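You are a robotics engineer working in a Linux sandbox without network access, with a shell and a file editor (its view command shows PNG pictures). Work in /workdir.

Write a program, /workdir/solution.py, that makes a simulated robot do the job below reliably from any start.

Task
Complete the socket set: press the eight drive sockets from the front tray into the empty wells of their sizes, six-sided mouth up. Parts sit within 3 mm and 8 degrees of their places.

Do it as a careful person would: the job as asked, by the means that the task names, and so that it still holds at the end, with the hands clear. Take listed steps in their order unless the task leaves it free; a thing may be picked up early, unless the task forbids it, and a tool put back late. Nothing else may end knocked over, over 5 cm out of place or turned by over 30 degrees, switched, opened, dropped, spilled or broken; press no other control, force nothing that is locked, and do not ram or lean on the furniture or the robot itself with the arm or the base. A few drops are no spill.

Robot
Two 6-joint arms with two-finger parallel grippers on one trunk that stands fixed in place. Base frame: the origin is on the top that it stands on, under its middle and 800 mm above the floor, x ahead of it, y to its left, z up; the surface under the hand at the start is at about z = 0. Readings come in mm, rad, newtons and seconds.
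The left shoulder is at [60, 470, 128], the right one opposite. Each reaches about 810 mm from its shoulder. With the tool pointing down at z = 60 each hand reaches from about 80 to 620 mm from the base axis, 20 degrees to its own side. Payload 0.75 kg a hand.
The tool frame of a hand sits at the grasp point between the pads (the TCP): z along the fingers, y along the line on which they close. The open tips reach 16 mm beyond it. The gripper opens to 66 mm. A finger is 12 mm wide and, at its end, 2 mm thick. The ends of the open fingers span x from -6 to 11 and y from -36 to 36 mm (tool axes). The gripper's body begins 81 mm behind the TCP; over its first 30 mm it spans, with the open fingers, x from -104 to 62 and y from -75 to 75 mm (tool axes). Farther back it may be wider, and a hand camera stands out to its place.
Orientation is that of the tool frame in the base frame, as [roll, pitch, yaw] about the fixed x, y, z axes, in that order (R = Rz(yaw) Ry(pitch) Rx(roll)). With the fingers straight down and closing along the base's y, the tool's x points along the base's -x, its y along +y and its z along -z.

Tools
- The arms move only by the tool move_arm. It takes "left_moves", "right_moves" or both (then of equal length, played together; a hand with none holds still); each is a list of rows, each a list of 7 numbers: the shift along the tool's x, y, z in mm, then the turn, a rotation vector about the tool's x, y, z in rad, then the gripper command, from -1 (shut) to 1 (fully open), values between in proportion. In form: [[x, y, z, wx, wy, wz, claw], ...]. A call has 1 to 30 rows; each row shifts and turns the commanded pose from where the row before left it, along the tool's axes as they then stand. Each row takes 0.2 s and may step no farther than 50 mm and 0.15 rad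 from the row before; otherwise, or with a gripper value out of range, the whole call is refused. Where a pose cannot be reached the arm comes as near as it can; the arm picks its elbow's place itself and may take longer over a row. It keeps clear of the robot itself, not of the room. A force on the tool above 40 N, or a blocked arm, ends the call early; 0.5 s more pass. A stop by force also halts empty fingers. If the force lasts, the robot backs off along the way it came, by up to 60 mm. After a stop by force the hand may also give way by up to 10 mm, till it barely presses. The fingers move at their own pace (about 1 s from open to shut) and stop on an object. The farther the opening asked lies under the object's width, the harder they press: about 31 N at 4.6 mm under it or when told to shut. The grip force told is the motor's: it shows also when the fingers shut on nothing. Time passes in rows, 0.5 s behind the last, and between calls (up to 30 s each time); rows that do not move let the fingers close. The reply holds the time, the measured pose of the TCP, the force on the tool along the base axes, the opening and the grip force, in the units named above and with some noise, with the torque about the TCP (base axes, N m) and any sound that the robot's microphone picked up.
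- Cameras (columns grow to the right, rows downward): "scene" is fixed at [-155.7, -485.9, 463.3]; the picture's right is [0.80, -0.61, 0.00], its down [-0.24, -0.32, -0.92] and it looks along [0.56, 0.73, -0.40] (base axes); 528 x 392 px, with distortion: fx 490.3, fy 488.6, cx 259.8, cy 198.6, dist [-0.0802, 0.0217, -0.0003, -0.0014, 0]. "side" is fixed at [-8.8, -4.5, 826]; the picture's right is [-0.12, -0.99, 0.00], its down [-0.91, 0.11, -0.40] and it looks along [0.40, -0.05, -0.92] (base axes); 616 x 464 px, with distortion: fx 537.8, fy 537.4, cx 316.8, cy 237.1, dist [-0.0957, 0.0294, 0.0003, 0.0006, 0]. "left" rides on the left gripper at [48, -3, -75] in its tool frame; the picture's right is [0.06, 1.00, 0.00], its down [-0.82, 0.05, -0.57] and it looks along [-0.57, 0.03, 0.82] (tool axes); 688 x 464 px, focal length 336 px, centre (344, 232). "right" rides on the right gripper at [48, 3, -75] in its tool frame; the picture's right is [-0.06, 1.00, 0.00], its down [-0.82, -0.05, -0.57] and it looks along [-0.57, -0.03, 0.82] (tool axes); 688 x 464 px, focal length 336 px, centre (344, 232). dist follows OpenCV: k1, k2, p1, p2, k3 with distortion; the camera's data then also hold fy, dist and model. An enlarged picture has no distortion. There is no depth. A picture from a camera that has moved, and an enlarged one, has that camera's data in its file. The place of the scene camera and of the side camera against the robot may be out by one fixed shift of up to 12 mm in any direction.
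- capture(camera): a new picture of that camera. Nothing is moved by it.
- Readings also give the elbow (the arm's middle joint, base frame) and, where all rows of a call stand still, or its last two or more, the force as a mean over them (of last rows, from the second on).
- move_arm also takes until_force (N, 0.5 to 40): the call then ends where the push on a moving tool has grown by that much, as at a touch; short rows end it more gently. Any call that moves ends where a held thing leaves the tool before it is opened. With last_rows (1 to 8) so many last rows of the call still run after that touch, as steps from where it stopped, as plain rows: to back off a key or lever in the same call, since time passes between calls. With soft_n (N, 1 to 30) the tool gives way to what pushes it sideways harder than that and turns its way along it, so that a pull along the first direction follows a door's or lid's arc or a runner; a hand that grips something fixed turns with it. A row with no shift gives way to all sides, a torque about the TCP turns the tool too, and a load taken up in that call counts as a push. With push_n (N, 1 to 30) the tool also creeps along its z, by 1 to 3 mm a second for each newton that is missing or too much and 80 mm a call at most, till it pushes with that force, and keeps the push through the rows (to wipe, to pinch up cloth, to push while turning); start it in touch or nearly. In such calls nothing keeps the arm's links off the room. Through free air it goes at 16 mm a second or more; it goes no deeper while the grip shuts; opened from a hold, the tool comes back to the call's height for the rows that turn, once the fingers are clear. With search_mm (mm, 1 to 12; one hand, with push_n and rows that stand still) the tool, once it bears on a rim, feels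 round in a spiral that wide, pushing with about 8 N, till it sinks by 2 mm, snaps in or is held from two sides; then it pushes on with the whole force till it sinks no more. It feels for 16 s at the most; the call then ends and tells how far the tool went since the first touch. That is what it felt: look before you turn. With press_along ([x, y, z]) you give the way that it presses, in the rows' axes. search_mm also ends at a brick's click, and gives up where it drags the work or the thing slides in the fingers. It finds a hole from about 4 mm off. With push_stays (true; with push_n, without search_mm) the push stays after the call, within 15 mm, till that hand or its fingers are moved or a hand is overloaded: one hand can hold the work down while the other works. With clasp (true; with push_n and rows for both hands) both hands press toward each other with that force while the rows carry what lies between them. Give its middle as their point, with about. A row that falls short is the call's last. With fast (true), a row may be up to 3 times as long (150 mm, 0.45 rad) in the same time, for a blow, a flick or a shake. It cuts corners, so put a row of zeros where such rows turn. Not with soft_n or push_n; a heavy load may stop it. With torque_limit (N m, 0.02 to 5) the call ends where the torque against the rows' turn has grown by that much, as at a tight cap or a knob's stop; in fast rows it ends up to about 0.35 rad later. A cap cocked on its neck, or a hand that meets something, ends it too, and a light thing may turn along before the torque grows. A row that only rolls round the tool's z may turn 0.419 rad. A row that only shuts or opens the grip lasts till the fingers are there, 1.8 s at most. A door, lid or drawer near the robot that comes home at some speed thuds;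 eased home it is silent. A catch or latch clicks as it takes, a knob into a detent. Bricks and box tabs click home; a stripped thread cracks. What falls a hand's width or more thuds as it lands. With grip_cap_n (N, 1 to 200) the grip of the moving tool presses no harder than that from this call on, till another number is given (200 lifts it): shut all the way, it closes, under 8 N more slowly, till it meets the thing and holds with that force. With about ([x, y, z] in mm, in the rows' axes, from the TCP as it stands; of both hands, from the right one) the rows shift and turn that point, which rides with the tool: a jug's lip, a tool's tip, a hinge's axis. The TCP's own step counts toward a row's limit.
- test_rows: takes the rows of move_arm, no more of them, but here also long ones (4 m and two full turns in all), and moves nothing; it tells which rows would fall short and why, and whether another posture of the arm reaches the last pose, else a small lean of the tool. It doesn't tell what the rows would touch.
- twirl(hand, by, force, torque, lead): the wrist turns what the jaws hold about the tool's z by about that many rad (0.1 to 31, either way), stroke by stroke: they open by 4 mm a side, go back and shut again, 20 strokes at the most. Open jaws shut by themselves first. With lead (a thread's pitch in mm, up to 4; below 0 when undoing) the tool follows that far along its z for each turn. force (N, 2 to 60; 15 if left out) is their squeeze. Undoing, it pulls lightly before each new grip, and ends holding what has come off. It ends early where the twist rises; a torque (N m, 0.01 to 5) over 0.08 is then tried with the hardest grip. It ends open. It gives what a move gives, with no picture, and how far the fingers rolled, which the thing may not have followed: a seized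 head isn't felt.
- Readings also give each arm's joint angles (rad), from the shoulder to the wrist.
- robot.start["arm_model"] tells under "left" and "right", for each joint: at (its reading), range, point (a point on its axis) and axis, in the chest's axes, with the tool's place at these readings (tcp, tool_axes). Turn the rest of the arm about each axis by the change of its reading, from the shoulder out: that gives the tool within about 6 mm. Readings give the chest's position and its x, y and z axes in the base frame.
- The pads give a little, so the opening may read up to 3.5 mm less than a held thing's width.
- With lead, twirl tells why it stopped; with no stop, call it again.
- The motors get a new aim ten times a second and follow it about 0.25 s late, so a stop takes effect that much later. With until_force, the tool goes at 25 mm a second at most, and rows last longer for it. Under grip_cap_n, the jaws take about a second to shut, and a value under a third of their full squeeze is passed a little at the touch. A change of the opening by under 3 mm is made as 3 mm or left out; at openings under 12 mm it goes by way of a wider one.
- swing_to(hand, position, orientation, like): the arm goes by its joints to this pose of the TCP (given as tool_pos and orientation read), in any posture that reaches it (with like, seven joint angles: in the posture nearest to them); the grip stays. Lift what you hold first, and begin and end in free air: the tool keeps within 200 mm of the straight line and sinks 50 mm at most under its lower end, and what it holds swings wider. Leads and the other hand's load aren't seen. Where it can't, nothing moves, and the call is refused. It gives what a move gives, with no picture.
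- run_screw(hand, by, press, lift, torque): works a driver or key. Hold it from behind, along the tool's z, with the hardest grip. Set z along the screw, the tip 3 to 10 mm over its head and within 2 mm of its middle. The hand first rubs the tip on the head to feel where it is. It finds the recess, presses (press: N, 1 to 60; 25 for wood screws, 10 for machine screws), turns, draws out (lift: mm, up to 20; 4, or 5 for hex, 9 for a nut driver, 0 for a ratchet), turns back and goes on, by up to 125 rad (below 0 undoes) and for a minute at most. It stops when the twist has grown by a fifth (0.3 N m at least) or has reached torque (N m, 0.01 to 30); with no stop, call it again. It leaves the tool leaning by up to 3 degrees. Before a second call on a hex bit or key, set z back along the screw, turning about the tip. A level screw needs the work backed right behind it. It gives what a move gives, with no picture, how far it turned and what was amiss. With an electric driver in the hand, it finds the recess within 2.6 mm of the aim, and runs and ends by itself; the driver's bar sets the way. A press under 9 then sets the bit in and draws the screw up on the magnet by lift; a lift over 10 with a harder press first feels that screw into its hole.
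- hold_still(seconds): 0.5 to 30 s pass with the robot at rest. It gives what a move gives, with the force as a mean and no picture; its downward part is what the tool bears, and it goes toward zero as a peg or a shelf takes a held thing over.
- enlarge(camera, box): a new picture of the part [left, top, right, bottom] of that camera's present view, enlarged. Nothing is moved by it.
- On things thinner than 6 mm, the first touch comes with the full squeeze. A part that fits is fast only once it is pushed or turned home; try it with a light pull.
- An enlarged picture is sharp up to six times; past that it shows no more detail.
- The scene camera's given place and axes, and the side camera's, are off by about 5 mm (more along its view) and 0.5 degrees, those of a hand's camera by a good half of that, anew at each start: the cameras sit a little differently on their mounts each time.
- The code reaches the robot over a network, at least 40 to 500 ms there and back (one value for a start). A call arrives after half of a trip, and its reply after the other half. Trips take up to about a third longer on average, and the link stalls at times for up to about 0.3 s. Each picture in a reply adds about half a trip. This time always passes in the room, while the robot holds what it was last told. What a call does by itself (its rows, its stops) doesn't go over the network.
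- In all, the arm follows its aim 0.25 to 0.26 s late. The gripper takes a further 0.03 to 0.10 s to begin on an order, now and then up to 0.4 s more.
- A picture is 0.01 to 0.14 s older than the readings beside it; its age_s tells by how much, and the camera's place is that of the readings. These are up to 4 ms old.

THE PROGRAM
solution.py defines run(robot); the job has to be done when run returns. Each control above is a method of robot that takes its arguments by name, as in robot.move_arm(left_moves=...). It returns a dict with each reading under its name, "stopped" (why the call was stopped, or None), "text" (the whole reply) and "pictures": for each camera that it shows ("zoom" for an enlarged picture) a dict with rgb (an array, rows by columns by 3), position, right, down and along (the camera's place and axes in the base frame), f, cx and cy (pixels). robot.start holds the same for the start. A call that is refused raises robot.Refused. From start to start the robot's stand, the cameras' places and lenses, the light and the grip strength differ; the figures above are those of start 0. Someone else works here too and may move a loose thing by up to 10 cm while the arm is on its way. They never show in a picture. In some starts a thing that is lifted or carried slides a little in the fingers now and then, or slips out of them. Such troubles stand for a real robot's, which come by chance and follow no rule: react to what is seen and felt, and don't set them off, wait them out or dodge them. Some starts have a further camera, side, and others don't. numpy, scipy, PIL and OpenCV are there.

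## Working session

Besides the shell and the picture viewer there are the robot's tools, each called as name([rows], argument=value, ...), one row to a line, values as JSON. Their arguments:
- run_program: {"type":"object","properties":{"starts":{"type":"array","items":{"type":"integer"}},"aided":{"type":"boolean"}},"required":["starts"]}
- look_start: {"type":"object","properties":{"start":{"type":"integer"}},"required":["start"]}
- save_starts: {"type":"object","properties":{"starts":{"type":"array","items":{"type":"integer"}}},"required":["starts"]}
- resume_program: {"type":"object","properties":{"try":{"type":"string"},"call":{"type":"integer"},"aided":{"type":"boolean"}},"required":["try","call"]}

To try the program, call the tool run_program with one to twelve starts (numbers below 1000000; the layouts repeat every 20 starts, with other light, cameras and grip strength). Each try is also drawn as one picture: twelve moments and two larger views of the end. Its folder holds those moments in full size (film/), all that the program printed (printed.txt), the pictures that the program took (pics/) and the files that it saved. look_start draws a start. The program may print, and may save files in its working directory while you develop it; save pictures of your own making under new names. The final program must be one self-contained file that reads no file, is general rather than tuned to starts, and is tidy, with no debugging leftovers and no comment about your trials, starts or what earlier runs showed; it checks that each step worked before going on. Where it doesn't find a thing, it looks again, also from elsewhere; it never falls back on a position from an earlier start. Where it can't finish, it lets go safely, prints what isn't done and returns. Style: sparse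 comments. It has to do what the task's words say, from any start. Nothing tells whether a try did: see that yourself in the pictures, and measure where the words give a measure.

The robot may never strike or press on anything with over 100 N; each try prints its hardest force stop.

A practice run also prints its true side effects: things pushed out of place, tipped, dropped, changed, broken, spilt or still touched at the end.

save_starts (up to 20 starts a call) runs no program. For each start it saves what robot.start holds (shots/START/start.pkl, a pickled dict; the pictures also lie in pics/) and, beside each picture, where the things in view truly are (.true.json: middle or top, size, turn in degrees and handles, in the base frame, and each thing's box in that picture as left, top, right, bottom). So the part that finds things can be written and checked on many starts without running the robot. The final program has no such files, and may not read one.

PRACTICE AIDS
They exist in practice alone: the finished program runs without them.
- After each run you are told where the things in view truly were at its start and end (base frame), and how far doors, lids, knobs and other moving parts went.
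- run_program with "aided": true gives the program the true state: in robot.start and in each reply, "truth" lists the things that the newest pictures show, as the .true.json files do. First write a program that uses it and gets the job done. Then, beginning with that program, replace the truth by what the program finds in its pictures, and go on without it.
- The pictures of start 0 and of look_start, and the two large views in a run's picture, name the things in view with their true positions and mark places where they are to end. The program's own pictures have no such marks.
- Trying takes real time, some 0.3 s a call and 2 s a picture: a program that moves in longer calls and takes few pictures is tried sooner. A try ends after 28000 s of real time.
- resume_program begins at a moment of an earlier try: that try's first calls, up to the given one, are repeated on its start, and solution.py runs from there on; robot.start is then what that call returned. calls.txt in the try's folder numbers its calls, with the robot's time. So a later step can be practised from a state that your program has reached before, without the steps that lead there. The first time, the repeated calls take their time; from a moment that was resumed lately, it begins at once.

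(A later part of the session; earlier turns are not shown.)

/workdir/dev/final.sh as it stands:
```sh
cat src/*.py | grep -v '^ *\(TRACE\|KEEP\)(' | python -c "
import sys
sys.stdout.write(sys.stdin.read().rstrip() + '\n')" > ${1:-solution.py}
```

```bash
cd /workdir; sh dev/final.sh; python -c "import solution; print('ok')"; grep -n "TRACE\|KEEP\|TRUTH\|truth\|open(" solution.py; awk 'length>120' solution.py; wc solution.py; sed -n 1,520p solution.py
```

```text
ok
 1759 10984 84776 solution.py
"""Completes a socket set: each loose socket of the tray is pressed into the empty well of its size.

The bright rims of the sockets serve as landmarks. One adjustment over all hand-camera pictures gives
their places and each arm's errors; wells, grasps and the held socket are measured against that map.
Lengths are in mm, angles in rad.
"""
import copy
from collections import namedtuple
from types import SimpleNamespace

import cv2
import numpy as np
from scipy import sparse
from scipy.linalg import cho_factor, cho_solve
from scipy.ndimage import gaussian_filter1d, map_coordinates
from scipy.optimize import linear_sum_assignment
from scipy.spatial.transform import Rotation

TOP = 38.0                      # the map's datum: level of the seated sockets' rims
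DECK = TOP - 11.0               # level of the wells' mouths
FLOOR = TOP - 30.4              # level of the tray's floor
TRAY = np.array([47.0, 187.0])  # half sizes of that floor
TIP = 16.0                      # fingertips beyond the TCP
TIPS = np.array([4.0, 0, TIP])  # the point between them, in the tool frame
OPEN = 66.0
UP = np.array([0.0, 0.0, 1.0])


class Trouble(Exception):
    pass


# ---------------------------------------------------------------- geometry

def unit(v):
    return v / np.linalg.norm(v, axis=-1, keepdims=True)


def norm(v):
    return float(np.linalg.norm(v))


def turn(w):
    return cv2.Rodrigues(np.asarray(w, float))[0]


def turn_of(R):
    return Rotation.from_matrix(R).as_rotvec()


def turn_onto(a, b):
    w = np.cross(a, b)
    return turn(w * np.arctan2(norm(w), a @ b) / max(norm(w), 1e-12))


def plane_axes(n):
    a = unit(np.cross(n, [0.0, 1.0, 0.0] if abs(n[1]) < 0.9 else [1.0, 0.0, 0.0]))
    return a, np.cross(n, a)


def at_level(p, z):
    return np.array([p[0], p[1], z], float)


def level_way(angle):
    return np.array([np.cos(angle), np.sin(angle), 0.0])


def angle_of(way):
    return np.arctan2(way[1], way[0])


def either_way(angle, near):
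    """That angle or its opposite, whichever lies within a quarter turn of near."""
    return near + (angle - near + np.pi / 2) % np.pi - np.pi / 2


def grid(*steps):
    return np.stack(np.meshgrid(*steps, indexing='ij'), -1).reshape(-1, len(steps))


def attitude(yaw=0.0, pitch=0.0, roll=0.0):
    """Fingers down, the camera looking towards yaw; pitch swings the fingers that way, roll to the left of it."""
    return turn([0, 0, yaw]) @ turn([roll, 0, 0]) @ turn([0, -pitch, 0]) @ np.diag([-1.0, 1.0, -1.0])


class Chain:
    def __init__(self, model, chest):
        self.keep = [i for i, a in enumerate(model['axis']) if norm(a) > 0.5]
        self.at = np.array(model['at'])[self.keep]
        self.range = np.array(model['range'])[self.keep]
        self.points = np.array(model['point'])[self.keep] + chest
        self.axes = unit(np.array(model['axis'])[self.keep])
        self.tcp = np.array(model['tcp']) + chest
        self.tool = Rotation.from_matrix(np.array(model['tool_axes']).T).as_matrix()
        self.span = norm(self.points[2] - self.points[1]) + norm(self.points[4] - self.points[2])
        self.wrist = self.tool.T @ (self.points[4] - self.tcp)

    def forward(self, q):
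        R, t, points, axes = np.eye(3), np.zeros(3), [], []
        for p, a, d in zip(self.points, self.axes, q - self.at):
            points.append(R @ p + t)
            axes.append(R @ a)
            S = turn(a * d)
            R, t = R @ S, t + R @ (p - S @ p)
        return R @ self.tcp + t, R @ self.tool, np.array(points), np.array(axes)

    def inverse(self, p, R, q, hold=0.0):
        """Joint angles for a pose, starting from q; hold weighs q as a measurement of its own."""
        first, q = np.array(q, float), np.array(q, float)
        for _ in range(40):
            p0, R0, points, axes = self.forward(q)
            J = np.vstack([np.cross(axes, p0 - points).T, 200 * axes.T])
            e = np.r_[p - p0, 200 * turn_of(R @ R0.T)]
            d = np.linalg.solve(J.T @ J + (4 + hold ** 2) * np.eye(6), J.T @ e + hold ** 2 * (first - q))
            q += d * min(1.0, 0.3 / max(np.abs(d).max(), 1e-9))
            if np.abs(d).max() < 1e-6:
                break
        return q

    def stretch(self, p, R):
        """Share of the full reach that a pose takes."""
        return norm(p + R @ self.wrist - self.points[1]) / self.span


# ---------------------------------------------------------------- pictures

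class View:
    """A picture with the pose of its camera: place C, and axes R (right, down, along)."""

    def __init__(self, pic):
        self.gray = pic['rgb'].astype(np.float32).mean(axis=2)
        self.cache = {}
        self.f, self.c = pic['f'], np.array([pic['cx'], pic['cy']]) - 0.5
        self.C = np.array(pic['position'], float)
        self.R = Rotation.from_matrix(np.column_stack([pic['right'], pic['down'], pic['along']])).as_matrix()

    def blurred(self, sigma):
        sigma = max(round(sigma * 2) / 2, 0.5)
        if sigma not in self.cache:
            self.cache[sigma] = cv2.GaussianBlur(self.gray, (0, 0), sigma)
        return self.cache[sigma]

    def posed(self, C, R):
        other = copy.copy(self)
        other.C, other.R = C, R
        return other

    def project(self, P):
        q = (P - self.C) @ self.R
        return q[..., :2] / np.maximum(q[..., 2:], 1e-3) * self.f + self.c

    def shows(self, P, margin):
        uv = self.project(P)
        return ((uv > margin) & (uv < np.array(self.gray.shape[::-1]) - margin)).all(-1)

    def sample(self, P, image=None):
        uv = self.project(P)
        return map_coordinates(self.gray if image is None else image, [uv[..., 1], uv[..., 0]], order=1, cval=np.nan)

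    def rays(self, P):
        return unit((P - self.C) @ self.R)

    def through(self, pixels):
        return unit(np.column_stack([(pixels - self.c) / self.f, np.ones(len(pixels))]))

    def on_plane(self, rays, point, normal=UP):
        d = rays @ self.R.T
        return self.C + d * (((point - self.C) @ normal) / (d @ normal))[..., None]

    def flatten(self, z, lo, hi, scale, image=None):
        """Picture of the level plane at z; its rows run along x, its columns along y."""
        n = np.ceil((np.asarray(hi) - lo) * scale).astype(int)
        K = np.array([[self.f, 0, self.c[0]], [0, self.f, self.c[1]], [0, 0, 1]])
        M = np.column_stack([[0, 1 / scale, 0], [1 / scale, 0, 0], at_level(lo, z) - self.C])
        return cv2.warpPerspective(self.gray if image is None else image, K @ self.R.T @ M, (n[1], n[0]),
                                   flags=cv2.INTER_LINEAR | cv2.WARP_INVERSE_MAP)


def fit_oval(ang, rad, ok):
    A = np.column_stack([np.ones_like(ang), np.cos(ang), np.sin(ang), np.cos(2 * ang), np.sin(2 * ang)])
    w = ok.astype(float)
    for soft in (1.0, 0.5, 0.3, 0.2, 0.15, 0.15):
        c = np.linalg.solve(A.T @ (A * w[:, None]) + np.diag([1e-9, 1e-3, 1e-3, 0.3, 0.3]), A.T @ (w * rad))
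        res = rad - A @ c
        w = ok / (1 + (res / soft) ** 2) ** 2
    return c, res


def peaks(g, mask):
    """For each row: the place (to a fraction of a sample) and the height of its highest peak."""
    g = np.where(mask & np.isfinite(g), g, -1e9)
    i = np.clip(g.argmax(axis=1), 1, g.shape[1] - 2)
    k = np.arange(len(g))
    a, b, c = g[k, i - 1], g[k, i], g[k, i + 1]
    good = (a > -1e8) & (c > -1e8) & (b >= a) & (b >= c)
    return i + np.where(good, 0.5 * (a - c) / np.minimum(a - 2 * b + c, -1e-9), 0), np.where(good, b, 0)


class Rim(SimpleNamespace):
    """A socket's bright rim as traced in one picture."""


def trace_rim(view, centre, radius, normal=UP, reach=1.6, n=48):
    a, b = plane_axes(normal)
    ang = np.arange(n) * 2 * np.pi / n
    dirs = np.cos(ang)[:, None] * a + np.sin(ang)[:, None] * b
    centre = np.array(centre, float)
    px = norm(centre - view.C) / view.f
    step, oval = 0.08, np.zeros(n)
    off = np.arange(-5.0, 3.5, step)
    for window in (reach, 0.9, 0.6):
        r = np.maximum((radius + oval)[:, None] + off, 0)
        profile = view.sample(centre + dirs[:, None] * r[..., None])
        g = gaussian_filter1d(profile, max(0.6 * px, 0.12) / step, axis=1, order=1) / step
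        i, fall = peaks(-g, np.abs(off) <= window)
        out = off[0] + i * step
        top = np.nan_to_num(profile[np.arange(n), np.clip(i - 0.8 / step, 0, len(off) - 1).astype(int)])
        ok = (fall > max(15, 0.3 * np.percentile(fall, 80))) & (top > 0.5 * np.percentile(top, 80))
        if ok.sum() < 0.35 * n:
            return None
        outer = radius + oval + out
        c, res = fit_oval(ang, outer, ok)
        origin, centre = centre, centre + c[1] * a + c[2] * b
        radius, oval = c[0], c[3] * np.cos(2 * ang) + c[4] * np.sin(2 * ang)
        if not 4 < radius < 19:
            return None
    tol = max(0.12, 0.45 * px)
    ok &= np.abs(res) < tol
    j, rise = peaks(g, (off < out[:, None] - 0.7) & (off > out[:, None] - 3.6))
    width = (i - j) * step
    both = ok & (rise > 0.35 * fall)
    wall = np.median(width[both]) if both.any() else 1.5
    both &= np.abs(width - wall) < 2 * tol
    line = origin + dirs * (outer - np.where(both, width, wall) / 2)[:, None]
    return Rim(centre=centre, outer=radius, mid=radius - wall / 2, wall=wall, cover=ok.mean(), both=both.mean(),
               oval=np.hypot(c[3], c[4]) / radius, bright=np.median(top[ok]), rays=view.rays(line[ok]),
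               middle=view.rays(centre))


def ring_kernel(r):
    k = int(r + 3)
    y, x = np.mgrid[-k:k + 1, -k:k + 1]
    kernel = np.clip(1.2 - np.abs(np.hypot(x, y) - r), 0, 1).astype(np.float32)
    return kernel / kernel.sum()


def find_rims(view, z, reach=290.0, scale=1.6):
    """All level rims near height z, within reach of the camera."""
    h, w = view.gray.shape
    d = view.through(grid(np.linspace(0, w, 13), np.linspace(0, h, 13))) @ view.R.T
    P = view.C + d * np.minimum((view.C[2] - z) / np.maximum(-d[:, 2], 1e-3), reach)[:, None]
    lo, hi = P[:, :2].min(0), P[:, :2].max(0)
    blur = max(0.3, 0.3 * view.f / (view.C[2] - z) / scale)
    flat = view.flatten(z, lo, hi, scale, cv2.GaussianBlur(view.gray, (0, 0), blur))
    ridge = cv2.morphologyEx(flat, cv2.MORPH_TOPHAT, cv2.getStructuringElement(cv2.MORPH_ELLIPSE, (9, 9)))
    ridge = np.clip((ridge - 12) / 45, 0, 1)
    radii = np.arange(4.2, 18.5, 0.6)
    cover = np.array([cv2.filter2D(ridge, -1, ring_kernel(r * scale), borderType=cv2.BORDER_CONSTANT) for r in radii])
    score = cover[:-4] - 0.7 * cover[4:]
    best, which = score.max(0), score.argmax(0)
    ii, jj = np.nonzero((best == cv2.dilate(best, np.ones((7, 7)))) & (best > 0.33))
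    found = []
    for k in np.argsort(-best[ii, jj])[:120]:
        i, j = ii[k], jj[k]
        c, r = at_level(lo + np.array([i, j]) / scale, z), radii[which[i, j]] + 0.9
        if norm(c - view.C) > reach or any(norm(c - o.centre) + r < o.outer + 2 for o in found):
            continue
        rim = trace_rim(view, c, r)
        if rim and rim.cover > 0.6 and rim.both > 0.3 and rim.oval < 0.12 and rim.bright > 110 and rim.outer > 4.7:
            found.append(rim)
    rims = []
    for rim in sorted(found, key=lambda o: -o.outer * o.cover ** 2):
        if all(norm(rim.centre - o.centre) > 0.8 * (o.outer + rim.outer) for o in rims):
            rims.append(rim)
    return rims


def rim_scores(view, radius, centres, normal, blur):
    """For each centre, the share of the circle that shows the outer edge of a bright rim, within about blur."""
    a, b = plane_axes(normal)
    ang = np.arange(48) * np.pi / 24
    dirs = np.cos(ang)[:, None] * a + np.sin(ang)[:, None] * b
    image = view.blurred(0.5 * blur * view.f / norm(centres.mean(0) - view.C))
    inside, outside = (view.sample(centres[:, None] + r * dirs, image) for r in (radius - blur, radius + blur))
    return np.tanh(np.nan_to_num(np.maximum(inside - outside, -10)) / 70).mean(1)


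def image_slopes(view, sigma):
    image = cv2.GaussianBlur(np.log(view.gray + 25), (0, 0), sigma)
    return [g * sigma for g in np.gradient(image)[::-1]]


def edge_strength(slopes, uv, along):
    """From 0 to 1: how clearly the picture has an edge, bright on either side, at these pixels and that way."""
    t = unit(along)
    gx, gy = (map_coordinates(g, [uv[..., 1], uv[..., 0]], order=1) for g in slopes)
    edge = np.abs(gx * t[..., 1] - gy * t[..., 0]) - 2 * np.abs(gx * t[..., 0] + gy * t[..., 1])
    return np.tanh(np.maximum(edge, 0) / 0.06)


def circle_scores(view, slopes, radius, centres, normal):
    ang = np.arange(48) * np.pi / 24
    uv = view.project(centres[..., None, :] + radius * np.column_stack([np.cos(ang), np.sin(ang)]) @ plane_axes(normal))
    return edge_strength(slopes, uv, np.roll(uv, 1, -2) - np.roll(uv, -1, -2)).mean(-1)


def differences(old, new, free):
    """Where a picture differs from an older one from nearly the same place, and where the two can be compared."""
    shape, block = new.gray.shape, np.ones((3, 3))
    P = new.on_plane(new.through(grid(*map(np.arange, shape))[:, ::-1]), TOP * UP).reshape(*shape, 3)
    a, b = (np.log(image + 25) for image in (np.nan_to_num(old.sample(P, old.blurred(1))), new.blurred(1)))
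    ok = cv2.erode(free * (old.sample(P, free) > 0.99), np.ones((9, 9)))
    b -= np.median((b - a)[ok > 0])
    excess = np.maximum(np.maximum(b - cv2.dilate(a, block), cv2.erode(a, block) - b), 0)
    return [cv2.GaussianBlur(image, (0, 0), 6) for image in (ok * np.tanh(excess / 0.15), ok)]


# Outline of an open finger in the tool frame, for y > 0: upper edge, end, lower edge.
FINGER_EDGES = [((9.0, 33.0, 16.0), (14.0, 40.0, -5.3)), ((9.0, 33.0, 16.0), (-1.15, 33.0, 16.1)),
                ((-1.15, 33.0, 16.1), (-5.8, 33.0, -11.7))]


def camera_on_fingers(views, place, axes):
    """The camera's true place in the tool frame, from the dark outline of the open fingers."""
    still = views[0]
    image = cv2.GaussianBlur(np.log(np.percentile([v.gray for v in views], 75, axis=0) + 8), (0, 0), 0.7)

    def project(P, c):
        q = (P - c) @ axes
        return q[..., :2] / q[..., 2:] * still.f + still.c

    points, normals = [], []
    for side in (-1, 1):
        inside = project(np.array([4.0, 33.0 * side, 8.0]), place)
        for (a, b), (t0, t1) in zip(np.array(FINGER_EDGES) * [1, side, 1], ((0.15, 0.6), (0.2, 0.8), (0.1, 0.7))):
            u, v = project(np.array([a, b]), place)
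            n = unit(np.array([u[1] - v[1], v[0] - u[0]]))
            points += [a + t * (b - a) for t in np.linspace(t0, t1, 10)]
            normals += [n * np.sign(n @ (u - inside))] * 10
    points, normals = np.array(points), np.array(normals)

    def value(uv):
        return map_coordinates(image, [uv[..., 1], uv[..., 0]], order=1, mode='nearest')

    steps = np.arange(-12, 12.1, 0.75)
    shifts = np.array([[x, y, z] for x in steps for y in steps[6:-6] for z in steps])
    uv = project(points, (place + shifts)[:, None])
    best = place + shifts[np.minimum(value(uv + 3 * normals) - value(uv - 3 * normals), 0.8).sum(1).argmax()]
    off = np.arange(-6, 6.1, 0.25)
    for _ in range(4):
        uv = project(points, best)
        i, rise = peaks(np.gradient(np.exp(value(uv[:, None] + normals[:, None] * off[:, None])), axis=1), True)
        miss = off[0] + 0.25 * i
        J = np.column_stack([((project(points, best + 0.1 * e) - uv) * normals).sum(1) / 0.1 for e in np.eye(3)])
        w = (rise > 0) / (1 + (miss / 1.5) ** 2)
        best = best + np.linalg.solve(J.T @ (J * w[:, None]) + 1e-3 * np.eye(3), J.T @ (w * miss))
    return best if np.median(np.abs(miss)) < 1.0 else None


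# ---------------------------------------------------------------- arms

# Spread of an arm's errors: joint zeros, gains, bends and sag; foot shift and tilt; camera shift and turn.
ERROR_SPREAD = np.concatenate([[0.04] * 6, [0.01] * 6, [0.006] * 6, [0.02] * 6,
                               [2.0, 2.0, 5.0], [0.004] * 3, [4.0] * 3, [0.005] * 3])
MID_ANGLES = np.array([0.7, 0.4, 1.3, 0.0, 1.4, 0.7])
STRETCH = 0.96                                                  # share of the full reach that is used
SLACK = np.array([0.008, 0.016, 0.012, 0.004, 0.003, 0.006])    # usual width of the joints' friction bands
STEERING = [1, 3, 4]                                            # shoulder and wrist
WRIST_STIFFNESS = np.array([1.2e4, 3.5e4])                      # N mm / rad


def finger_points(width):
    """Points on the outer faces of the fingers' ends, in the tool frame."""
    return np.array([[4 + x * half, y * (width / 2 + 2 + 0.25 * (TIP - z)), z]
                     for z, half in ((TIP, 5), (8, 7.5), (0, 10), (-10, 14)) for x in (-1, 0, 1) for y in (-1, 1)])


class Arm:
    """Poses given to an arm are true poses of its fingers, in the map's frame."""

    def __init__(self, robot, side):
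        start = robot.start
        self.robot, self.side, self.sign = robot, side, 1 if side == 'left' else -1
        self.chain = Chain(start['arm_model'][side], np.array(start['chest position']))
        view = View(start['pictures'][side])
        self.lens = self.chain.tool.T @ (view.C - self.chain.tcp)
        self.lens_axes = self.chain.tool.T @ view.R
        self.optics = (view.f, view.c, view.gray.shape)
        self.true_lens, self.views = None, []
        self.errors = np.zeros(len(ERROR_SPREAD))
        self.fix = np.zeros(6)
        self.grip, self.parked, self.rested = 1.0, False, True
        self.drag, self.rub = {-1: 0.008, 1: 0.008}, 1.5
        self.read(start)
        self.resync()

    def read(self, reply):
        side = self.side
        R = Rotation.from_euler('xyz', reply[side + '_orientation']).as_matrix()
        q = np.array(reply[side + '_joint angles'])[self.chain.keep]
        self.q = self.chain.inverse(np.array(reply[side + '_tool_pos']), R, q, hold=200.0)
        self.width = reply[side + '_grip_width']
        self.force = np.array(reply[side + '_wrist_force'])
        self.reply = reply

    def resync(self):
        self.aim = self.q.copy()

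    def camera(self, q, slopes=False):
        """True camera pose at the joint readings q, and its slopes against the arm's errors."""
        e = self.errors
        p, R, points, axes = self.chain.forward(q)
        weights = [((points[1] + points[2]) / 2, 1.0, 2), ((points[2] + points[4]) / 2, 0.8, 4),
                   ((points[4] + p) / 2, 0.8, 6)]
        load = sum(m * (np.cross(c - points, -UP) * axes).sum(1) * (np.arange(6) < n) for c, m, n in weights) / 500
        terms = np.array([np.ones(6), np.sin(q - MID_ANGLES), 2 * (1 - np.cos(q - MID_ANGLES)), load])
        p, R, points, axes = self.chain.forward(q + (terms * e[:24].reshape(4, 6)).sum(0))
        foot, B = self.chain.points[0], turn(e[27:30])
        C = p + R @ (self.lens + e[30:33])
        pose = foot + B @ (C - foot) + e[24:27], B @ R @ turn(e[33:36]) @ self.lens_axes
        if not slopes:
            return pose
        joint = np.vstack([np.cross(axes, C - points).T, axes.T])
        eye, zero = np.eye(3), np.zeros((3, 3))
        rest = np.block([[eye, np.cross(eye, C - foot).T, R, zero], [zero, eye, zero, R]])
        return (*pose, np.hstack([joint * t for t in terms] + [rest]))

    def mount(self):
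        """The camera's place and axes in the frame of the fingers."""
        place = self.lens + self.errors[30:33] if self.true_lens is None else self.true_lens
        return place, turn(self.errors[33:36]) @ self.lens_axes

    def hand_under(self, C, Rc):
        place, axes = self.mount()
        return C - Rc @ axes.T @ place, Rc @ axes.T

    def pose(self, q=None):
        C, Rc = self.camera(self.q if q is None else q)
        return self.hand_under(C + self.fix[:3], turn(self.fix[3:]) @ Rc)

    def angles(self, p, R, q=None):
        q = self.q if q is None else q
        for _ in range(3):
            (p1, R1), (p0, R0, _, _) = self.pose(q), self.chain.forward(q)
            q = self.chain.inverse(p + R @ R1.T @ (p0 - p1), R @ R1.T @ R0, q)
        return q

    def heading(self, p):
        return angle_of(p - self.chain.points[1])

    def stance(self, target, point, swing=0.0):
        """A pose that has a point of the hand at target: fingers down, leaning outwards only as reach demands."""
        yaw = self.heading(target)
        for lean in np.arange(0, 0.9, 0.03):
            R = attitude(yaw, lean) @ turn([0, 0, swing])
            if self.chain.stretch(target - R @ point, R) < STRETCH:
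                break
        return target - R @ point, R

    def play(self, aims, rest):
        """Sends joint aims, one to a row."""
        rows, self.rested = [], not aims
        p0, R0 = self.chain.forward(self.aim)[:2]
        for q in aims:
            p1, R1 = self.chain.forward(q)[:2]
            w = turn_of(R0.T @ R1)
            n = int(max(norm(p1 - p0) / 48, norm(w) / 0.145)) + 1
            for k in range(n):
                shift = (R0 @ turn(w * k / n)).T @ (p1 - p0) / n
                rows.append([*map(float, shift), *map(float, w / n), self.grip])
            p0, R0 = p1, R1
        rows += [[0.0] * 6 + [self.grip]] * rest
        for k in range(0, len(rows), 30):
            self.read(self.robot.move_arm(**{self.side + '_moves': rows[k:k + 30]}))
            if self.reply['stopped'] or 'out of reach' in self.reply['text']:
                self.resync()
                raise Trouble('a move fell short: %s' % (self.reply['stopped'] or 'out of reach'))
        if aims:
            self.aim = aims[-1]

    def travel(self, *poses, speed=30.0):
        """Straight lines through the poses, easing in and out of each."""
        aims, q = [], self.q
        lead = self.aim - self.q
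        p0, R0 = self.pose()
        for p1, R1 in poses:
            w = turn_of(R1 @ R0.T)
            n = int(1.4 * max(norm(p1 - p0) / speed, norm(w) / 0.14)) + 2
            for k in range(1, n + 1):
                t = (1 - np.cos(np.pi * k / n)) / 2
                before, q = q, self.angles(p0 + t * (p1 - p0), turn(w * t) @ R0, q)
                lead = lead + np.clip(3 * (q - before), -0.5 * SLACK, 0.5 * SLACK)
                lead = np.clip(lead, -0.35 * SLACK, 0.35 * SLACK)
                aims.append(q + lead)
            p0, R0 = p1, R1
        self.play(aims, rest=1)

    def place_of(self, point):
        p, R = self.pose()
        return p + R @ point

    def slopes(self, point, q):
        """How a point of the hand moves with each joint."""
        p, R, points, axes = self.chain.forward(q)
        return np.cross(axes, p + R @ point - points).T

    def steered(self, point, goal, q):
        """The angles q, with shoulder and wrist alone changed so that a point of the hand is at goal."""
        q = q.copy()
        for _ in range(3):
            p, R = self.pose(q)
            q[STEERING] += np.linalg.solve(self.slopes(point, q)[:, STEERING], goal - p - R @ point)
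        return q

    def above(self, point, goal, R, height):
        """The pose from which slide brings point down to goal, with the hand then at R."""
        return self.pose(self.steered(point, goal + height * UP, self.angles(goal - R @ point, R)))

    def push(self, dq, rows=2):
```

```bash
cd /workdir; sed -n 520,1100p solution.py
```

```text
    def push(self, dq, rows=2):
        """Moves the joints' aims on by dq."""
        self.play([self.aim + dq * k / rows for k in range(1, rows + 1)], rest=1)

    def settle(self, point, goal, R):
        """Brings a point of the hand to goal with all joints, and makes up for their friction."""
        self.travel((goal - R @ point, R), speed=8.0)
        for _ in range(3):
            if norm(goal - self.place_of(point)) > 0.8:
                self.push(0.6 * (self.angles(goal - R @ point, R) - self.q))

    def wrist_shift(self, point, shift, force=np.zeros(3)):
        """The turn of the wrist that shifts a point of the hand sideways and then bears on with a force."""
        J, dq = self.slopes(point, self.q)[:2, 3:5], np.zeros(6)
        dq[3:5] = np.linalg.solve(J, shift[:2]) + J.T @ force[:2] / WRIST_STIFFNESS
        return dq

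    def slide(self, point, goal, step, feel=None, steer=0.6):
        """Leads a point of the hand up or down the vertical through goal. Tells whether it arrived.

        The joints stick and slip, so the shoulder alone gives the height and the light wrist steers.
        With feel (N) it ends where the hand is borne up by that much more than friction accounts for."""
        p = self.place_of(point)
        way = np.sign(goal[2] - p[2])
        sense = np.sign(way * self.slopes(point, self.q)[2, 1])
        for _ in range(40):
            left = (goal[2] - p[2]) * way
            if left < step / 3:
                return True
            if feel and self.force[2] > self.rub + feel:
                return False
            dq = self.steered(point, p + way * min(step, left) * UP, self.q) - self.q
            dq[1] += sense * max(self.drag[sense] - 0.005 - (self.aim - self.q)[1] * sense, 0)
            self.push(dq + self.wrist_shift(point, steer * (goal - p)))
            before, p = p, self.place_of(point)
            moved = (p - before)[2] * way
            if not feel and way < 0 and moved < step / 4 and self.force[2] > self.rub + 6:
                raise Trouble('the hand met something on its way down')
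            if not feel and moved > 0.5:
                self.drag[sense] += 0.5 * ((self.aim - self.q)[1] * sense - self.drag[sense])
            if not feel and way < 0 and moved > step / 2:
                self.rub = max(self.force[2], 0.9 * self.rub + 0.1 * self.force[2])
        return False

    def stir(self, point, radius, force):
        """Leads a point of the hand round a growing spiral and back, against friction of up to that force."""
        aims = []
        for k in range(1, 30):
            way = np.array([np.cos(0.6 * k), np.sin(0.6 * k), 0]) * min(0.25 + k / 33, k / 2, (29 - k) / 4)
            aims.append(self.aim + self.wrist_shift(point, radius * way, force * way))
        self.play(aims, rest=1)

    def lead(self, point, shift):
        """Moves a point of the hand sideways against light friction, then takes the strain off the wrist."""
        way, goal = unit(shift), self.place_of(point) + shift
        for _ in range(8):
            left = (goal - self.place_of(point)) @ way
            if left < 0.4:
                break
            self.push(self.wrist_shift(point, min(left, 1.5) * way))
        self.push((self.q - self.aim) * [0, 0, 0, 0.7, 0.7, 0])

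    def reaches(self, p, R):
        q = self.angles(p, R)
        inside = (q > self.chain.range[:, 0] + 0.1).all() and (q < self.chain.range[:, 1] - 0.1).all()
        return inside and self.chain.stretch(p, R) < STRETCH and norm(self.pose(q)[0] - p) < 1

    def fingers(self, width):
        self.grip = float(np.clip(2 * width / OPEN - 1, -1, 1))
        self.play([], rest=1)

    def holds(self):
        return self.grip == -1 and self.width > 5

    def picture(self, around=None, zoom=2.0):
        """A picture with the camera pose that the error model expects; enlarged round a map point if given."""
        if not self.rested:
            self.play([], rest=1)
        if around is None:
            view = View(self.robot.capture(camera=self.side)['pictures'][self.side])
        else:
            f, c, (h, w) = self.optics
            C, Rc = self.camera(self.q)
            d = (around - C) @ Rc
            half = np.array([w, h]) / zoom / 2
            middle = np.clip(d[:2] / d[2] * f + c, half, np.array([w, h]) - half)
            box = [int(round(x)) for x in (*(middle - half), *(middle + half))]
            view = View(self.robot.enlarge(camera=self.side, box=box)['pictures']['zoom'])
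        view.arm, view.q = self, self.q
        view.C, view.R = self.camera(view.q)
        return view


# ---------------------------------------------------------------- the map

VIEW_SPREAD = np.array([0.25] * 3 + [0.002] * 3)    # what the error model leaves unexplained in a camera pose


class Mark:
    """A level socket rim: middle p and mid-line radius; its height is expected at level, give or take spread."""

    def __init__(self, p, mid, level=TOP - 1, spread=2.5):
        self.p, self.mid, self.level, self.spread = np.array(p, float), mid, level, spread
        self.seen = []
        self.present = True

    def shows_in(self, view):
        return any(v is view for v, _ in self.seen)

    @property
    def outer(self):
        return self.mid + float(np.median([rim.wall for _, rim in self.seen])) / 2


def rim_misfit(C, R, rays, middles, p, mid, f):
    """Misfits of rays to level circles, in units of their noise, with slopes for the camera and the circle."""
    d, dm = (np.einsum('...ij,...j->...i', R, r) for r in (rays, middles))
    t = (p[..., 2] - C[..., 2]) / d[:, 2]
    spoke = unit(d[:, :2] / -d[:, 2:] - dm[..., :2] / -dm[..., 2:])
    m = np.column_stack([spoke, -(spoke * d[:, :2]).sum(1) / d[:, 2]])
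    noise = t * np.hypot(0.25 / f, 0.0003) * np.linalg.norm(m, axis=1)
    r = (((C + d * t[:, None] - p)[:, :2] * spoke).sum(1) - mid) / noise
    m = m / noise[:, None] + np.outer(r / (t * d[:, 2]), UP)
    return r, np.column_stack([m, np.cross(d * t[:, None], m), -m, -1 / noise])


class Map:
    def __init__(self, arms):
        self.arms, self.views, self.marks = arms, [], []

    def add(self, view, pairs):
        if view not in self.views:
            self.views.append(view)
        for mark, rim in pairs:
            mark.seen.append((view, rim))
            if mark not in self.marks:
                self.marks.append(mark)

    def adjust(self, rounds=3):
        """Gauss-Newton over the arms' errors, the camera poses and the marks."""
        views, marks, ne = self.views, self.marks, len(ERROR_SPREAD)
        index = {view: i for i, view in enumerate(views)}
        sights = [(index[view], j, rim.middle, rim.rays[::2])
                  for j, mark in enumerate(marks) for view, rim in mark.seen]
        if not sights:
            return
        rays = np.vstack([s[3] for s in sights])
        vi, mi, middles = (np.concatenate([[s[k]] * len(s[3]) for s in sights]) for k in range(3))
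        v0 = ne * len(self.arms)
        m0 = v0 + 6 * len(views)
        size = m0 + 4 * len(marks)
        columns = np.hstack([v0 + 6 * vi[:, None] + np.arange(6), m0 + 4 * mi[:, None] + np.arange(4)])
        for k in range(rounds):
            r, J = rim_misfit(np.array([v.C for v in views])[vi], np.array([v.R for v in views])[vi], rays, middles,
                              np.array([m.p for m in marks])[mi], np.array([m.mid for m in marks])[mi],
                              np.array([v.f for v in views])[vi])
            soft = 1.5 * 3.0 ** max(rounds - 3 - k, 0)
            w = 1 / np.sqrt(1 + (r / soft) ** 2)
            J = sparse.csr_matrix(((J * w[:, None]).ravel(), columns.ravel(), np.arange(len(r) + 1) * 10),
                                  (len(r), size))
            H, g = (J.T @ J).toarray(), J.T @ (w * r)

            def tie(cols, slopes, misfit):
                H[np.ix_(cols, cols)] += slopes.T @ slopes
                g[cols] += slopes.T @ misfit

            for a, arm in enumerate(self.arms):
                tie(a * ne + np.arange(ne), np.diag(1 / ERROR_SPREAD), arm.errors / ERROR_SPREAD)
                if arm.true_lens is not None:
                    tie(a * ne + np.arange(30, 33), np.eye(3), arm.lens + arm.errors[30:33] - arm.true_lens)
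            for i, view in enumerate(views):
                C, R, slopes = view.arm.camera(view.q, slopes=True)
                cols = np.r_[self.arms.index(view.arm) * ne + np.arange(ne), v0 + 6 * i + np.arange(6)]
                tie(cols, np.hstack([-slopes, np.eye(6)]) / VIEW_SPREAD[:, None],
                    np.r_[view.C - C, turn_of(view.R @ R.T)] / VIEW_SPREAD)
            for j, mark in enumerate(marks):
                tie(m0 + 4 * j + np.arange(4), np.diag([0.01, 0.01, 1 / mark.spread, 0.01]),
                    np.array([0, 0, (mark.p[2] - mark.level) / mark.spread, 0]))
            step = -cho_solve(cho_factor(H), g)
            for arm, d in zip(self.arms, step[:v0].reshape(-1, ne)):
                arm.errors += d
            for view, d in zip(views, step[v0:m0].reshape(-1, 6)):
                view.C, view.R = view.C + d[:3], turn(d[3:]) @ view.R
            for mark, d in zip(marks, step[m0:].reshape(-1, 4)):
                mark.p, mark.mid = mark.p + d[:3], mark.mid + d[3]
        last = views[-1]
        C, R = last.arm.camera(last.q)
        last.arm.fix = np.r_[last.C - C, turn_of(last.R @ R.T)]

    def weed(self):
        """Drops double marks, and the sightings that do not fit. Tells whether there were any of those."""
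        dropped = False
        for mark in self.marks:
            misfit = [np.median(np.abs(rim_misfit(v.C, v.R, rim.rays, rim.middle, mark.p, mark.mid, v.f)[0]))
                      for v, rim in mark.seen]
            if misfit and max(misfit) > 1.6:
                del mark.seen[int(np.argmax(misfit))]
                dropped = True
        kept = []
        for mark in sorted(self.marks, key=lambda m: -len(m.seen)):
            if mark.seen and not any(mark.present and m.present and norm(m.p - mark.p) < m.mid for m in kept):
                kept.append(mark)
        self.marks = kept
        return dropped

    def explore(self, view, doubt, within=lambda p: True):
        """Takes in a picture whose pose may be out by about doubt: finds its rims and ties them to known marks."""
        shown = [m for m in self.marks if m.shows_in(view)]
        known = [m for m in self.marks if m.present and m not in shown]
        rims = [rim for rim in find_rims(view, TOP - 1)
                if within(rim.centre) and all(norm(view.on_plane(rim.middle, m.p) - m.p) > m.mid for m in shown)]
        fresh = [Mark(rim.centre, rim.mid) for rim in rims]
        self.add(view, zip(fresh, rims))
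        self.adjust(4)
        self.unite(fresh, known, doubt)

    def join(self, other):
        """Takes in the map that another arm has made."""
        known = self.marks
        self.arms, self.views, self.marks = self.arms + other.arms, self.views + other.views, known + other.marks
        self.unite(other.marks, known, doubt=20)

    def unite(self, fresh, known, doubt):
        for new, old in match_marks(fresh, known, doubt):
            old.seen += new.seen
            self.marks.remove(new)
        self.adjust(6)
        while self.weed():
            self.adjust(2)

    def retrace(self, view):
        """Looks for the known marks that a picture should show. Returns how far off each was found."""
        misses = []
        for mark in self.marks:
            if mark.present and view.shows(mark.p, -5) and norm(mark.p - view.C) < 300 and not mark.shows_in(view):
                rim = trace_rim(view, mark.p, mark.outer, reach=1.8)
                if (rim and rim.cover > 0.5 and rim.both > 0.3 and rim.oval < 0.04 and rim.bright > 90
                        and abs(rim.mid - mark.mid) < 0.25 + 0.02 * mark.mid and norm(rim.centre - mark.p) < 2.5):
                    self.add(view, [(mark, rim)])
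                    misses.append(norm(rim.centre - mark.p))
        return misses

    def complete(self, views):
        for view in views:
            self.retrace(view)
        self.adjust(2)
        while self.weed():
            self.adjust(2)

    def track(self, view):
        """Takes in a picture whose pose is nearly known. Returns the marks that it shows."""
        for _ in range(2):
            misses = self.retrace(view)
            if not misses:
                break
            self.adjust(4 if max(misses) > 0.8 else 2)
        if self.weed():
            self.adjust(2)
        return [m for m in self.marks if m.shows_in(view)]


def match_marks(fresh, known, doubt):
    """Pairs of marks that are the same rim, under the likeliest small shift, turn and scaling."""
    if not fresh or not known:
        return []
    a, b = (np.array([m.p[0] + 1j * m.p[1] for m in marks]) for marks in (fresh, known))
    ra, rb = (np.array([m.mid for m in marks]) for marks in (fresh, known))
    alike = np.abs(ra[:, None] - rb) < 0.35 + 0.004 * doubt * rb + 0.02 * rb
    best = (-np.inf, [])
    seeds = [(i, b[j] - a[i]) for i, j in zip(*np.nonzero(alike & (np.abs(a[:, None] - b) < 3 * doubt)))]
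    for i, shift in seeds + [(0, 0j)]:
        moved, twist = a + shift, 0j
        for _ in range(3):
            gap = np.abs(moved[:, None] - b)
            near = np.where(alike, gap, 99.0).argmin(1)
            hit = np.where(alike, gap, 99.0).min(1) < 4.5
            if hit.any():
                x, y = a[hit] - a[hit].mean(), b[near[hit]] - a[hit]
                shift = y.mean()
                twist = (np.conj(x) * (y - shift)).sum() / ((np.abs(x) ** 2).sum() + (250 / doubt) ** 2)
                moved = a + shift + twist * (a - a[hit].mean())
        clash = ~hit & (gap < ra[:, None] + rb).any(1)
        score = 3 * (1 - (np.abs(moved - b[near])[hit] / 6) ** 2).sum() - 2 * clash.sum() - abs(shift / doubt) ** 2
        if score > best[0]:
            best = (score, [(fresh[k], known[near[k]]) for k in np.nonzero(hit)[0]])
    return best[1]


# ---------------------------------------------------------------- the case

def best_line(points, direction):
    """The line near that direction through most of the points: (point, direction, members)."""
    best = np.zeros(len(points), bool)
    for i, p in enumerate(points):
        for q in points[:i]:
            if norm(q - p) > 60 and abs(unit(q - p) @ direction) > 0.9:
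                d = unit(q - p)
                near = np.abs((points - p) @ [-d[1], d[0]]) < 3.5
                if near.sum() > best.sum():
                    best = near
    if best.sum() < 5:
        return None
    middle = points[best].mean(0)
    d = np.linalg.svd(points[best] - middle)[2][0]
    return middle, d * np.sign(d @ direction), best


class Case:
    """The seated sockets stand in three rows round the tray: left, back and right."""

    def __init__(self, marks):
        marks = [m for m in marks if len(m.seen) >= 2 and abs(m.p[2] - TOP) < 3]
        P = np.array([m.p[:2] for m in marks]).reshape(-1, 2)
        one = best_line(P, np.array([1.0, 0.0]))
        other = one and best_line(P[np.abs(P[:, 1] - one[0][1]) > 150], one[1])
        if not other:
            raise Trouble('the side rows of the case were not found')
        self.ahead = unit(one[1] + other[1])
        self.left = np.array([-self.ahead[1], self.ahead[0]])
        self.sides = sorted([one[0] @ self.left, other[0] @ self.left])
        local = self.local(P)
        between = (local[:, 1] > self.sides[0] + 20) & (local[:, 1] < self.sides[1] - 20)
        rows = P[between & (local[:, 0] > np.median(local[~between, 0]) + 60)]
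        back = best_line(rows, self.left)
        if not back:
            raise Trouble('the back row of the case was not found')
        self.back = back[0] @ self.ahead
        self.seated = sorted((m for m in marks if abs(self.inset(m.p)) < 9), key=lambda m: self.bearing(m.p))

    def local(self, p):
        return np.asarray(p)[..., :2] @ np.column_stack([self.ahead, self.left])

    def place(self, x, y, z):
        return at_level(x * self.ahead + y * self.left, z)

    def tray(self, x=0.0, y=0.0, height=0.0):
        """A place given from the middle of the tray's floor."""
        return self.place(self.back - 190 + x, np.mean(self.sides) + y, FLOOR + height)

    def room(self, P):
        """How far points lie inside the tray's sloping walls."""
        return (TRAY - np.abs(self.local(P - self.tray()))).min(-1) + 0.12 * (P[..., 2] - FLOOR)

    def inset(self, p):
        """How far a point lies inside the three rows."""
        x, y = self.local(p)
        return min(self.back - x, y - self.sides[0], self.sides[1] - y)

    def outward(self, p):
        """The way across the row that is nearest to a point, out of the case."""
        x, y = self.local(p)
        nearest = np.argmin([self.back - x, y - self.sides[0], self.sides[1] - y])
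        return at_level((self.ahead, -self.left, self.left)[nearest], 0)

    def along(self, p):
        return np.cross(self.outward(p), UP)

    def bearing(self, p):
        x, y = self.local(p)
        return np.arctan2(y - np.mean(self.sides), x - self.back + 200)

    def gaps(self):
        """Places in the rows that are wide enough for a well: (middle, width, the two neighbours)."""
        found = []
        for a, b in zip(self.seated, self.seated[1:]):
            d = b.p - a.p
            width = norm(d) - a.outer - b.outer
            if 13 < width < 45:
                found.append((at_level(a.p + unit(d) * (a.outer + width / 2), DECK), width, (a, b)))
        return found


SPOKES = np.array([[np.cos(a), np.sin(a), 0] for a in np.arange(72) * np.pi / 36])


def lifted(view, P, z):
    """Where the lines of sight to the points pass the level z."""
    return (P + (view.C - P) * ((z - P[..., 2:]) / (view.C[2] - P[..., 2:])))[..., :2]


def distances(P, posts):
    """How far each point stays outside upright sockets, given by the middles and the radii of their rims."""
    least = np.full(len(P), np.inf)
    for top, radius in posts:
        least = np.minimum(least, np.maximum(np.linalg.norm((P - top)[:, :2], axis=1) - radius, P[:, 2] - top[2]))
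    return least


def slip_in_row(view, place, radius, along):
    """How far along its row a seated socket stands from its place; None if the picture does not show it."""
    for slip in (0, 3, -3, 6, -6):
        rim = trace_rim(view, place + slip * along, radius + 0.1, reach=2.2)
        if rim and rim.cover > 0.45 and rim.oval < 0.05 and rim.bright > 80 and abs(rim.outer - radius) < 0.7:
            off = rim.centre - place
            if abs(off @ along) < 7 and norm(np.cross(off, along)) < 2:
                return off @ along
    return None


def find_circle(views, guess, span, radii, sign, visible, scale=4.0):
    """The best level circle near guess that is brighter outside (sign 1) or inside (-1): score, middle, radius."""
    half = span + radii.max() + 2
    lo, steps = guess[:2] - half, np.arange(-span, span + 0.1, 0.5)
    middles = grid(steps, steps) + guess[:2]
    ij = np.rint((middles[:, None, None] + radii[:, None, None] * SPOKES[:, :2] - lo) * scale).astype(int)
    i, j = ij[..., 0], ij[..., 1]
    score, count = 0, 20
    for view in views:
        flat = cv2.GaussianBlur(np.log(view.flatten(guess[2], lo, lo + 2 * half, scale) + 8), (0, 0), 1.6)
        gx, gy = (g[i, j] for g in np.gradient(flat, 1 / scale))
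        plane = np.dstack([*(lo[:, None, None] + np.indices(flat.shape) / scale), np.full(flat.shape, guess[2])])
        ok = visible(view, plane)[i, j]
        edge = sign * (gx * SPOKES[:, 0] + gy * SPOKES[:, 1]) - np.abs(gx * SPOKES[:, 1] - gy * SPOKES[:, 0])
        score, count = score + (ok * np.tanh(np.maximum(edge, 0) / 0.3)).sum(-1), count + ok.sum(-1)
    score = score / count
    i, k = np.unravel_index(score.argmax(), score.shape)
    return score.max(), at_level(middles[i], guess[2]), radii[k]


def refine_circle(views, c, r, sign, visible, spread):
    """Middle and radius to a fraction of a pixel; the level may change by about spread."""
    off, level, pull = np.arange(-1.5, 1.5, 0.05), c[2], (0.3 / spread) ** 2
    for window in (1.0, 0.7, 0.5):
        A, b = [], []
        for view in views:
            profile = view.sample(c + SPOKES[:, None] * (r + off)[:, None])
            i, height = peaks(sign * gaussian_filter1d(profile, 5, axis=1, order=1) / 0.05, np.abs(off) < window)
            d = c + r * SPOKES - view.C
            ok = (height > 2) & visible(view, view.C + d)
            A.append(np.column_stack([SPOKES[:, :2], -(d * SPOKES).sum(1) / d[:, 2], np.ones(len(d))])[ok])
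            b.append((off[0] + 0.05 * i)[ok])
        A, b, x = np.vstack(A), np.concatenate(b), np.zeros(4)
        for _ in range(8):
            w = 1 / (1 + ((b - A @ x) / 0.25) ** 2) ** 2
            x = np.linalg.solve(A.T @ (A * w[:, None]) + np.diag([0.01, 0.01, pull, 0.01]),
                                A.T @ (w * b) + [0, 0, pull * (level - c[2]), 0])
        c, r = c + x[:3], r + x[3]
    return c, r


class Well:
    """An empty well, measured by the edges of its mouth and floor and kept relative to its two neighbours."""

    def __init__(self, views, gap, seated):
        middle, width, self.neighbours = gap
        posts = [m for m in seated if norm(m.p - middle) < 60]

        def in_sight(view, P):
            return np.all([np.linalg.norm(lifted(view, P, z) - m.p[:2], axis=-1) > m.outer + 1.3
                           for m in posts for z in (DECK + 1, DECK + 6, TOP)], axis=0)

        def through_mouth(view, P):
            return in_sight(view, P) & (np.linalg.norm(lifted(view, P, DECK) - mouth[:2], axis=-1) < wide - 1)

        self.mouth_score, mouth, wide = find_circle(views, middle, 5, np.arange(-4, 2, 0.4) + width / 2, 1, in_sight)
        mouth, wide = refine_circle(views, mouth, wide, 1, in_sight, 0.01)
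        self.floor_score, floor, radius = max(
            (find_circle(views, at_level(mouth, z), 1.5, np.arange(wide - 4.8, wide - 1.5, 0.3), -1, through_mouth)
             for z in np.arange(-30, -23, 1.5) + TOP), key=lambda found: found[0])
        floor, self.radius = refine_circle(views, floor, radius, -1, through_mouth, 2.0)
        self.depth = TOP - floor[2] + 0.8
        self.offset = floor - np.mean([m.p for m in self.neighbours], axis=0)
        self.takes, self.filled, self.sought, self.tries = None, False, False, 0
        self.score = min(self.mouth_score + 0.1, self.floor_score) * (norm((floor - mouth)[:2]) < 2)

    def at(self, z):
        return at_level(np.mean([m.p for m in self.neighbours], axis=0) + self.offset, z)


# ---------------------------------------------------------------- loose sockets

class Socket:
    """A socket that is to be fitted: top is the middle of its rim, and normal points out of its mouth."""

    def __init__(self, size, top, normal=UP, mark=None):
        self.size, self.top, self.normal, self.mark = np.array(size), top, normal, mark
        self.radius, self.length = size
        self.bore, self.well = self.radius - 1.2, None

    @property
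    def middle(self):
        return self.top - self.length / 2 * self.normal

    def __str__(self):
        return 'the socket of %.0f x %.0f mm' % (2 * self.radius, self.length)


def lying_curves(view, centres, axis, radius, stations):
    """The two sides of lying cylinders as that camera sees them, and the near halves of rings round them."""
    side = unit(np.cross(view.C - centres, axis))[:, None]
    line = np.linspace(-0.9, 0.9, 8)[:, None] * max(stations) * axis
    a = np.linspace(0.35, np.pi - 0.35, 8)[:, None]
    arc = radius * (np.cos(a) * side + np.sin(a) * np.cross(axis, side))
    curves = [line + radius * side, line - radius * side] + [arc + t * axis for t in stations]
    return centres[:, None, None] + np.stack(curves, 1)


def lying_scores(views, centres, angles, radius, stations, blur):
    """How clearly the pictures show each of those curves, for each angle and centre."""
    total, count = np.zeros((len(angles), len(centres), 2 + len(stations))), np.zeros((len(centres), 1))
    for view in views:
        px = view.f / (view.C[2] - FLOOR)
        slopes, shown = image_slopes(view, blur * px), view.shows(centres, 10 * px)
        count[shown] += 1
        for k, angle in enumerate(angles):
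            uv = view.project(lying_curves(view, centres[shown], level_way(angle), radius, stations))
            total[k, shown] += edge_strength(slopes, uv, np.gradient(uv, axis=2)).mean(2)
    return total / np.maximum(count, 1.5)


def find_lying(views, places, size):
    """The likeliest socket of that size that lies at one of the places on the tray's floor, and its score."""
    radius, half = size[0] * 1.02, size[1] / 2

    def outline(centres, angles, blur):
        scores = (lying_scores(views, centres, angles, radius, (-half, half), blur) + 0.05).prod(2) ** 0.25 - 0.05
        return scores.max(0), angles[scores.argmax(0)]

    places, found = places + radius * UP, []
    rough, angles = outline(places, np.arange(16) * np.pi / 16, 1.0)
    for _ in range(5):
        i = rough.argmax()
        near = places[i] + grid(np.arange(-2, 2.1, 0.5), np.arange(-2, 2.1, 0.5), [0.0])
        fine, turns = outline(near, angles[i] + np.arange(-4, 5) * 0.035, 0.5)
        found.append((fine.max(), near[fine.argmax()], turns[fine.argmax()]))
        rough[np.linalg.norm(places - places[i], axis=1) < 5] = 0
    score, middle, angle = max(found, key=lambda f: f[0])
    grooves = half - np.arange(2.0, 4.1, 0.25)          # a groove runs round the foot
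    rings = lying_scores(views, middle[None], [angle], radius, np.r_[-grooves, grooves], 0.25)[0, 0, 2:]
    normal = level_way(angle) * (1 if rings.argmax() < len(grooves) else -1)
    return score, Socket(size, middle + half * normal, normal)


def outline_scores(view, slopes, centres, axes, radius, half):
    """How clearly a picture shows the two sides of cylinders, and the three half rings of their ends in sight."""
    sight = view.C - centres
    axes = (axes * np.sign((sight * axes).sum(1, keepdims=True)))[:, None]
    side = unit(np.cross(sight[:, None], axes))
    line, a = np.linspace(-0.9, 0.9, 8)[:, None] * half * axes, np.linspace(0.35, np.pi - 0.35, 8)[:, None]
    arc = radius * (np.cos(a) * side + np.sin(a) * np.cross(axes, side))
    curves = [line + radius * side, line - radius * side, arc - half * axes, arc + half * axes, half * axes - arc]
    uv = view.project(centres[:, None, None] + np.stack(curves, 1))
    return edge_strength(slopes, uv, np.gradient(uv, axis=2)).mean(2)


def find_tumbled(views, places, size, posts):
    """The likeliest socket of that size at any slant about one of the places, clear of the posts, and its score."""
    rng, radius, half = np.random.default_rng(0), 1.03 * size[0], size[1] / 2
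    centres = rng.choice(places, 100000) + rng.uniform(-2, 2, (100000, 3))
    axes = unit(rng.normal(size=centres.shape))
    for k, blur in enumerate((1.3, 1.0, 0.8, 0.6, 0.5, 0.4, 0.3)):
        if k:
            jitter = blur * rng.normal(size=(2, 20, len(centres), 3)) * (np.arange(20) > 0)[:, None, None]
            centres, axes = (centres + jitter[0]).reshape(-1, 3), unit(axes + 0.09 * jitter[1]).reshape(-1, 3)
        parts = 0
        for view in views:
            slopes = image_slopes(view, blur * view.f / norm(places[0] - view.C))
            parts = parts + np.vstack([outline_scores(view, slopes, centres[i:i + 5000], axes[i:i + 5000], radius, half)
                                       for i in range(0, len(centres), 5000)])
        scores = ((parts / len(views) + 0.05).prod(1) ** 0.2 - 0.05) * (distances(centres, posts) > size[0] / 2)
        best = np.argsort(-scores)[:max(1000 >> k, 30)]
        centres, axes = centres[best], axes[best]
    normal = axes[0] * np.sign(axes[0, 2])
    return scores.max(), Socket(size, centres[0] + half * normal, normal)


class Hold:
    """Where a socket sits in the frame of the fingers: the middle of its rim, and its axis towards the foot."""

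    def __init__(self, arm, socket, top, axis):
        self.arm, self.socket, self.top, self.axis = arm, socket, top, axis

    @property
    def foot(self):
        return self.top + self.socket.length * self.axis

    def tilt(self):
        return np.arccos(-(self.arm.pose()[1] @ self.axis)[2])

    def picture(self, zoom=None):
        arm, zoom = self.arm, zoom or (4.0 if self.socket.radius < 11 else 3.0)
```

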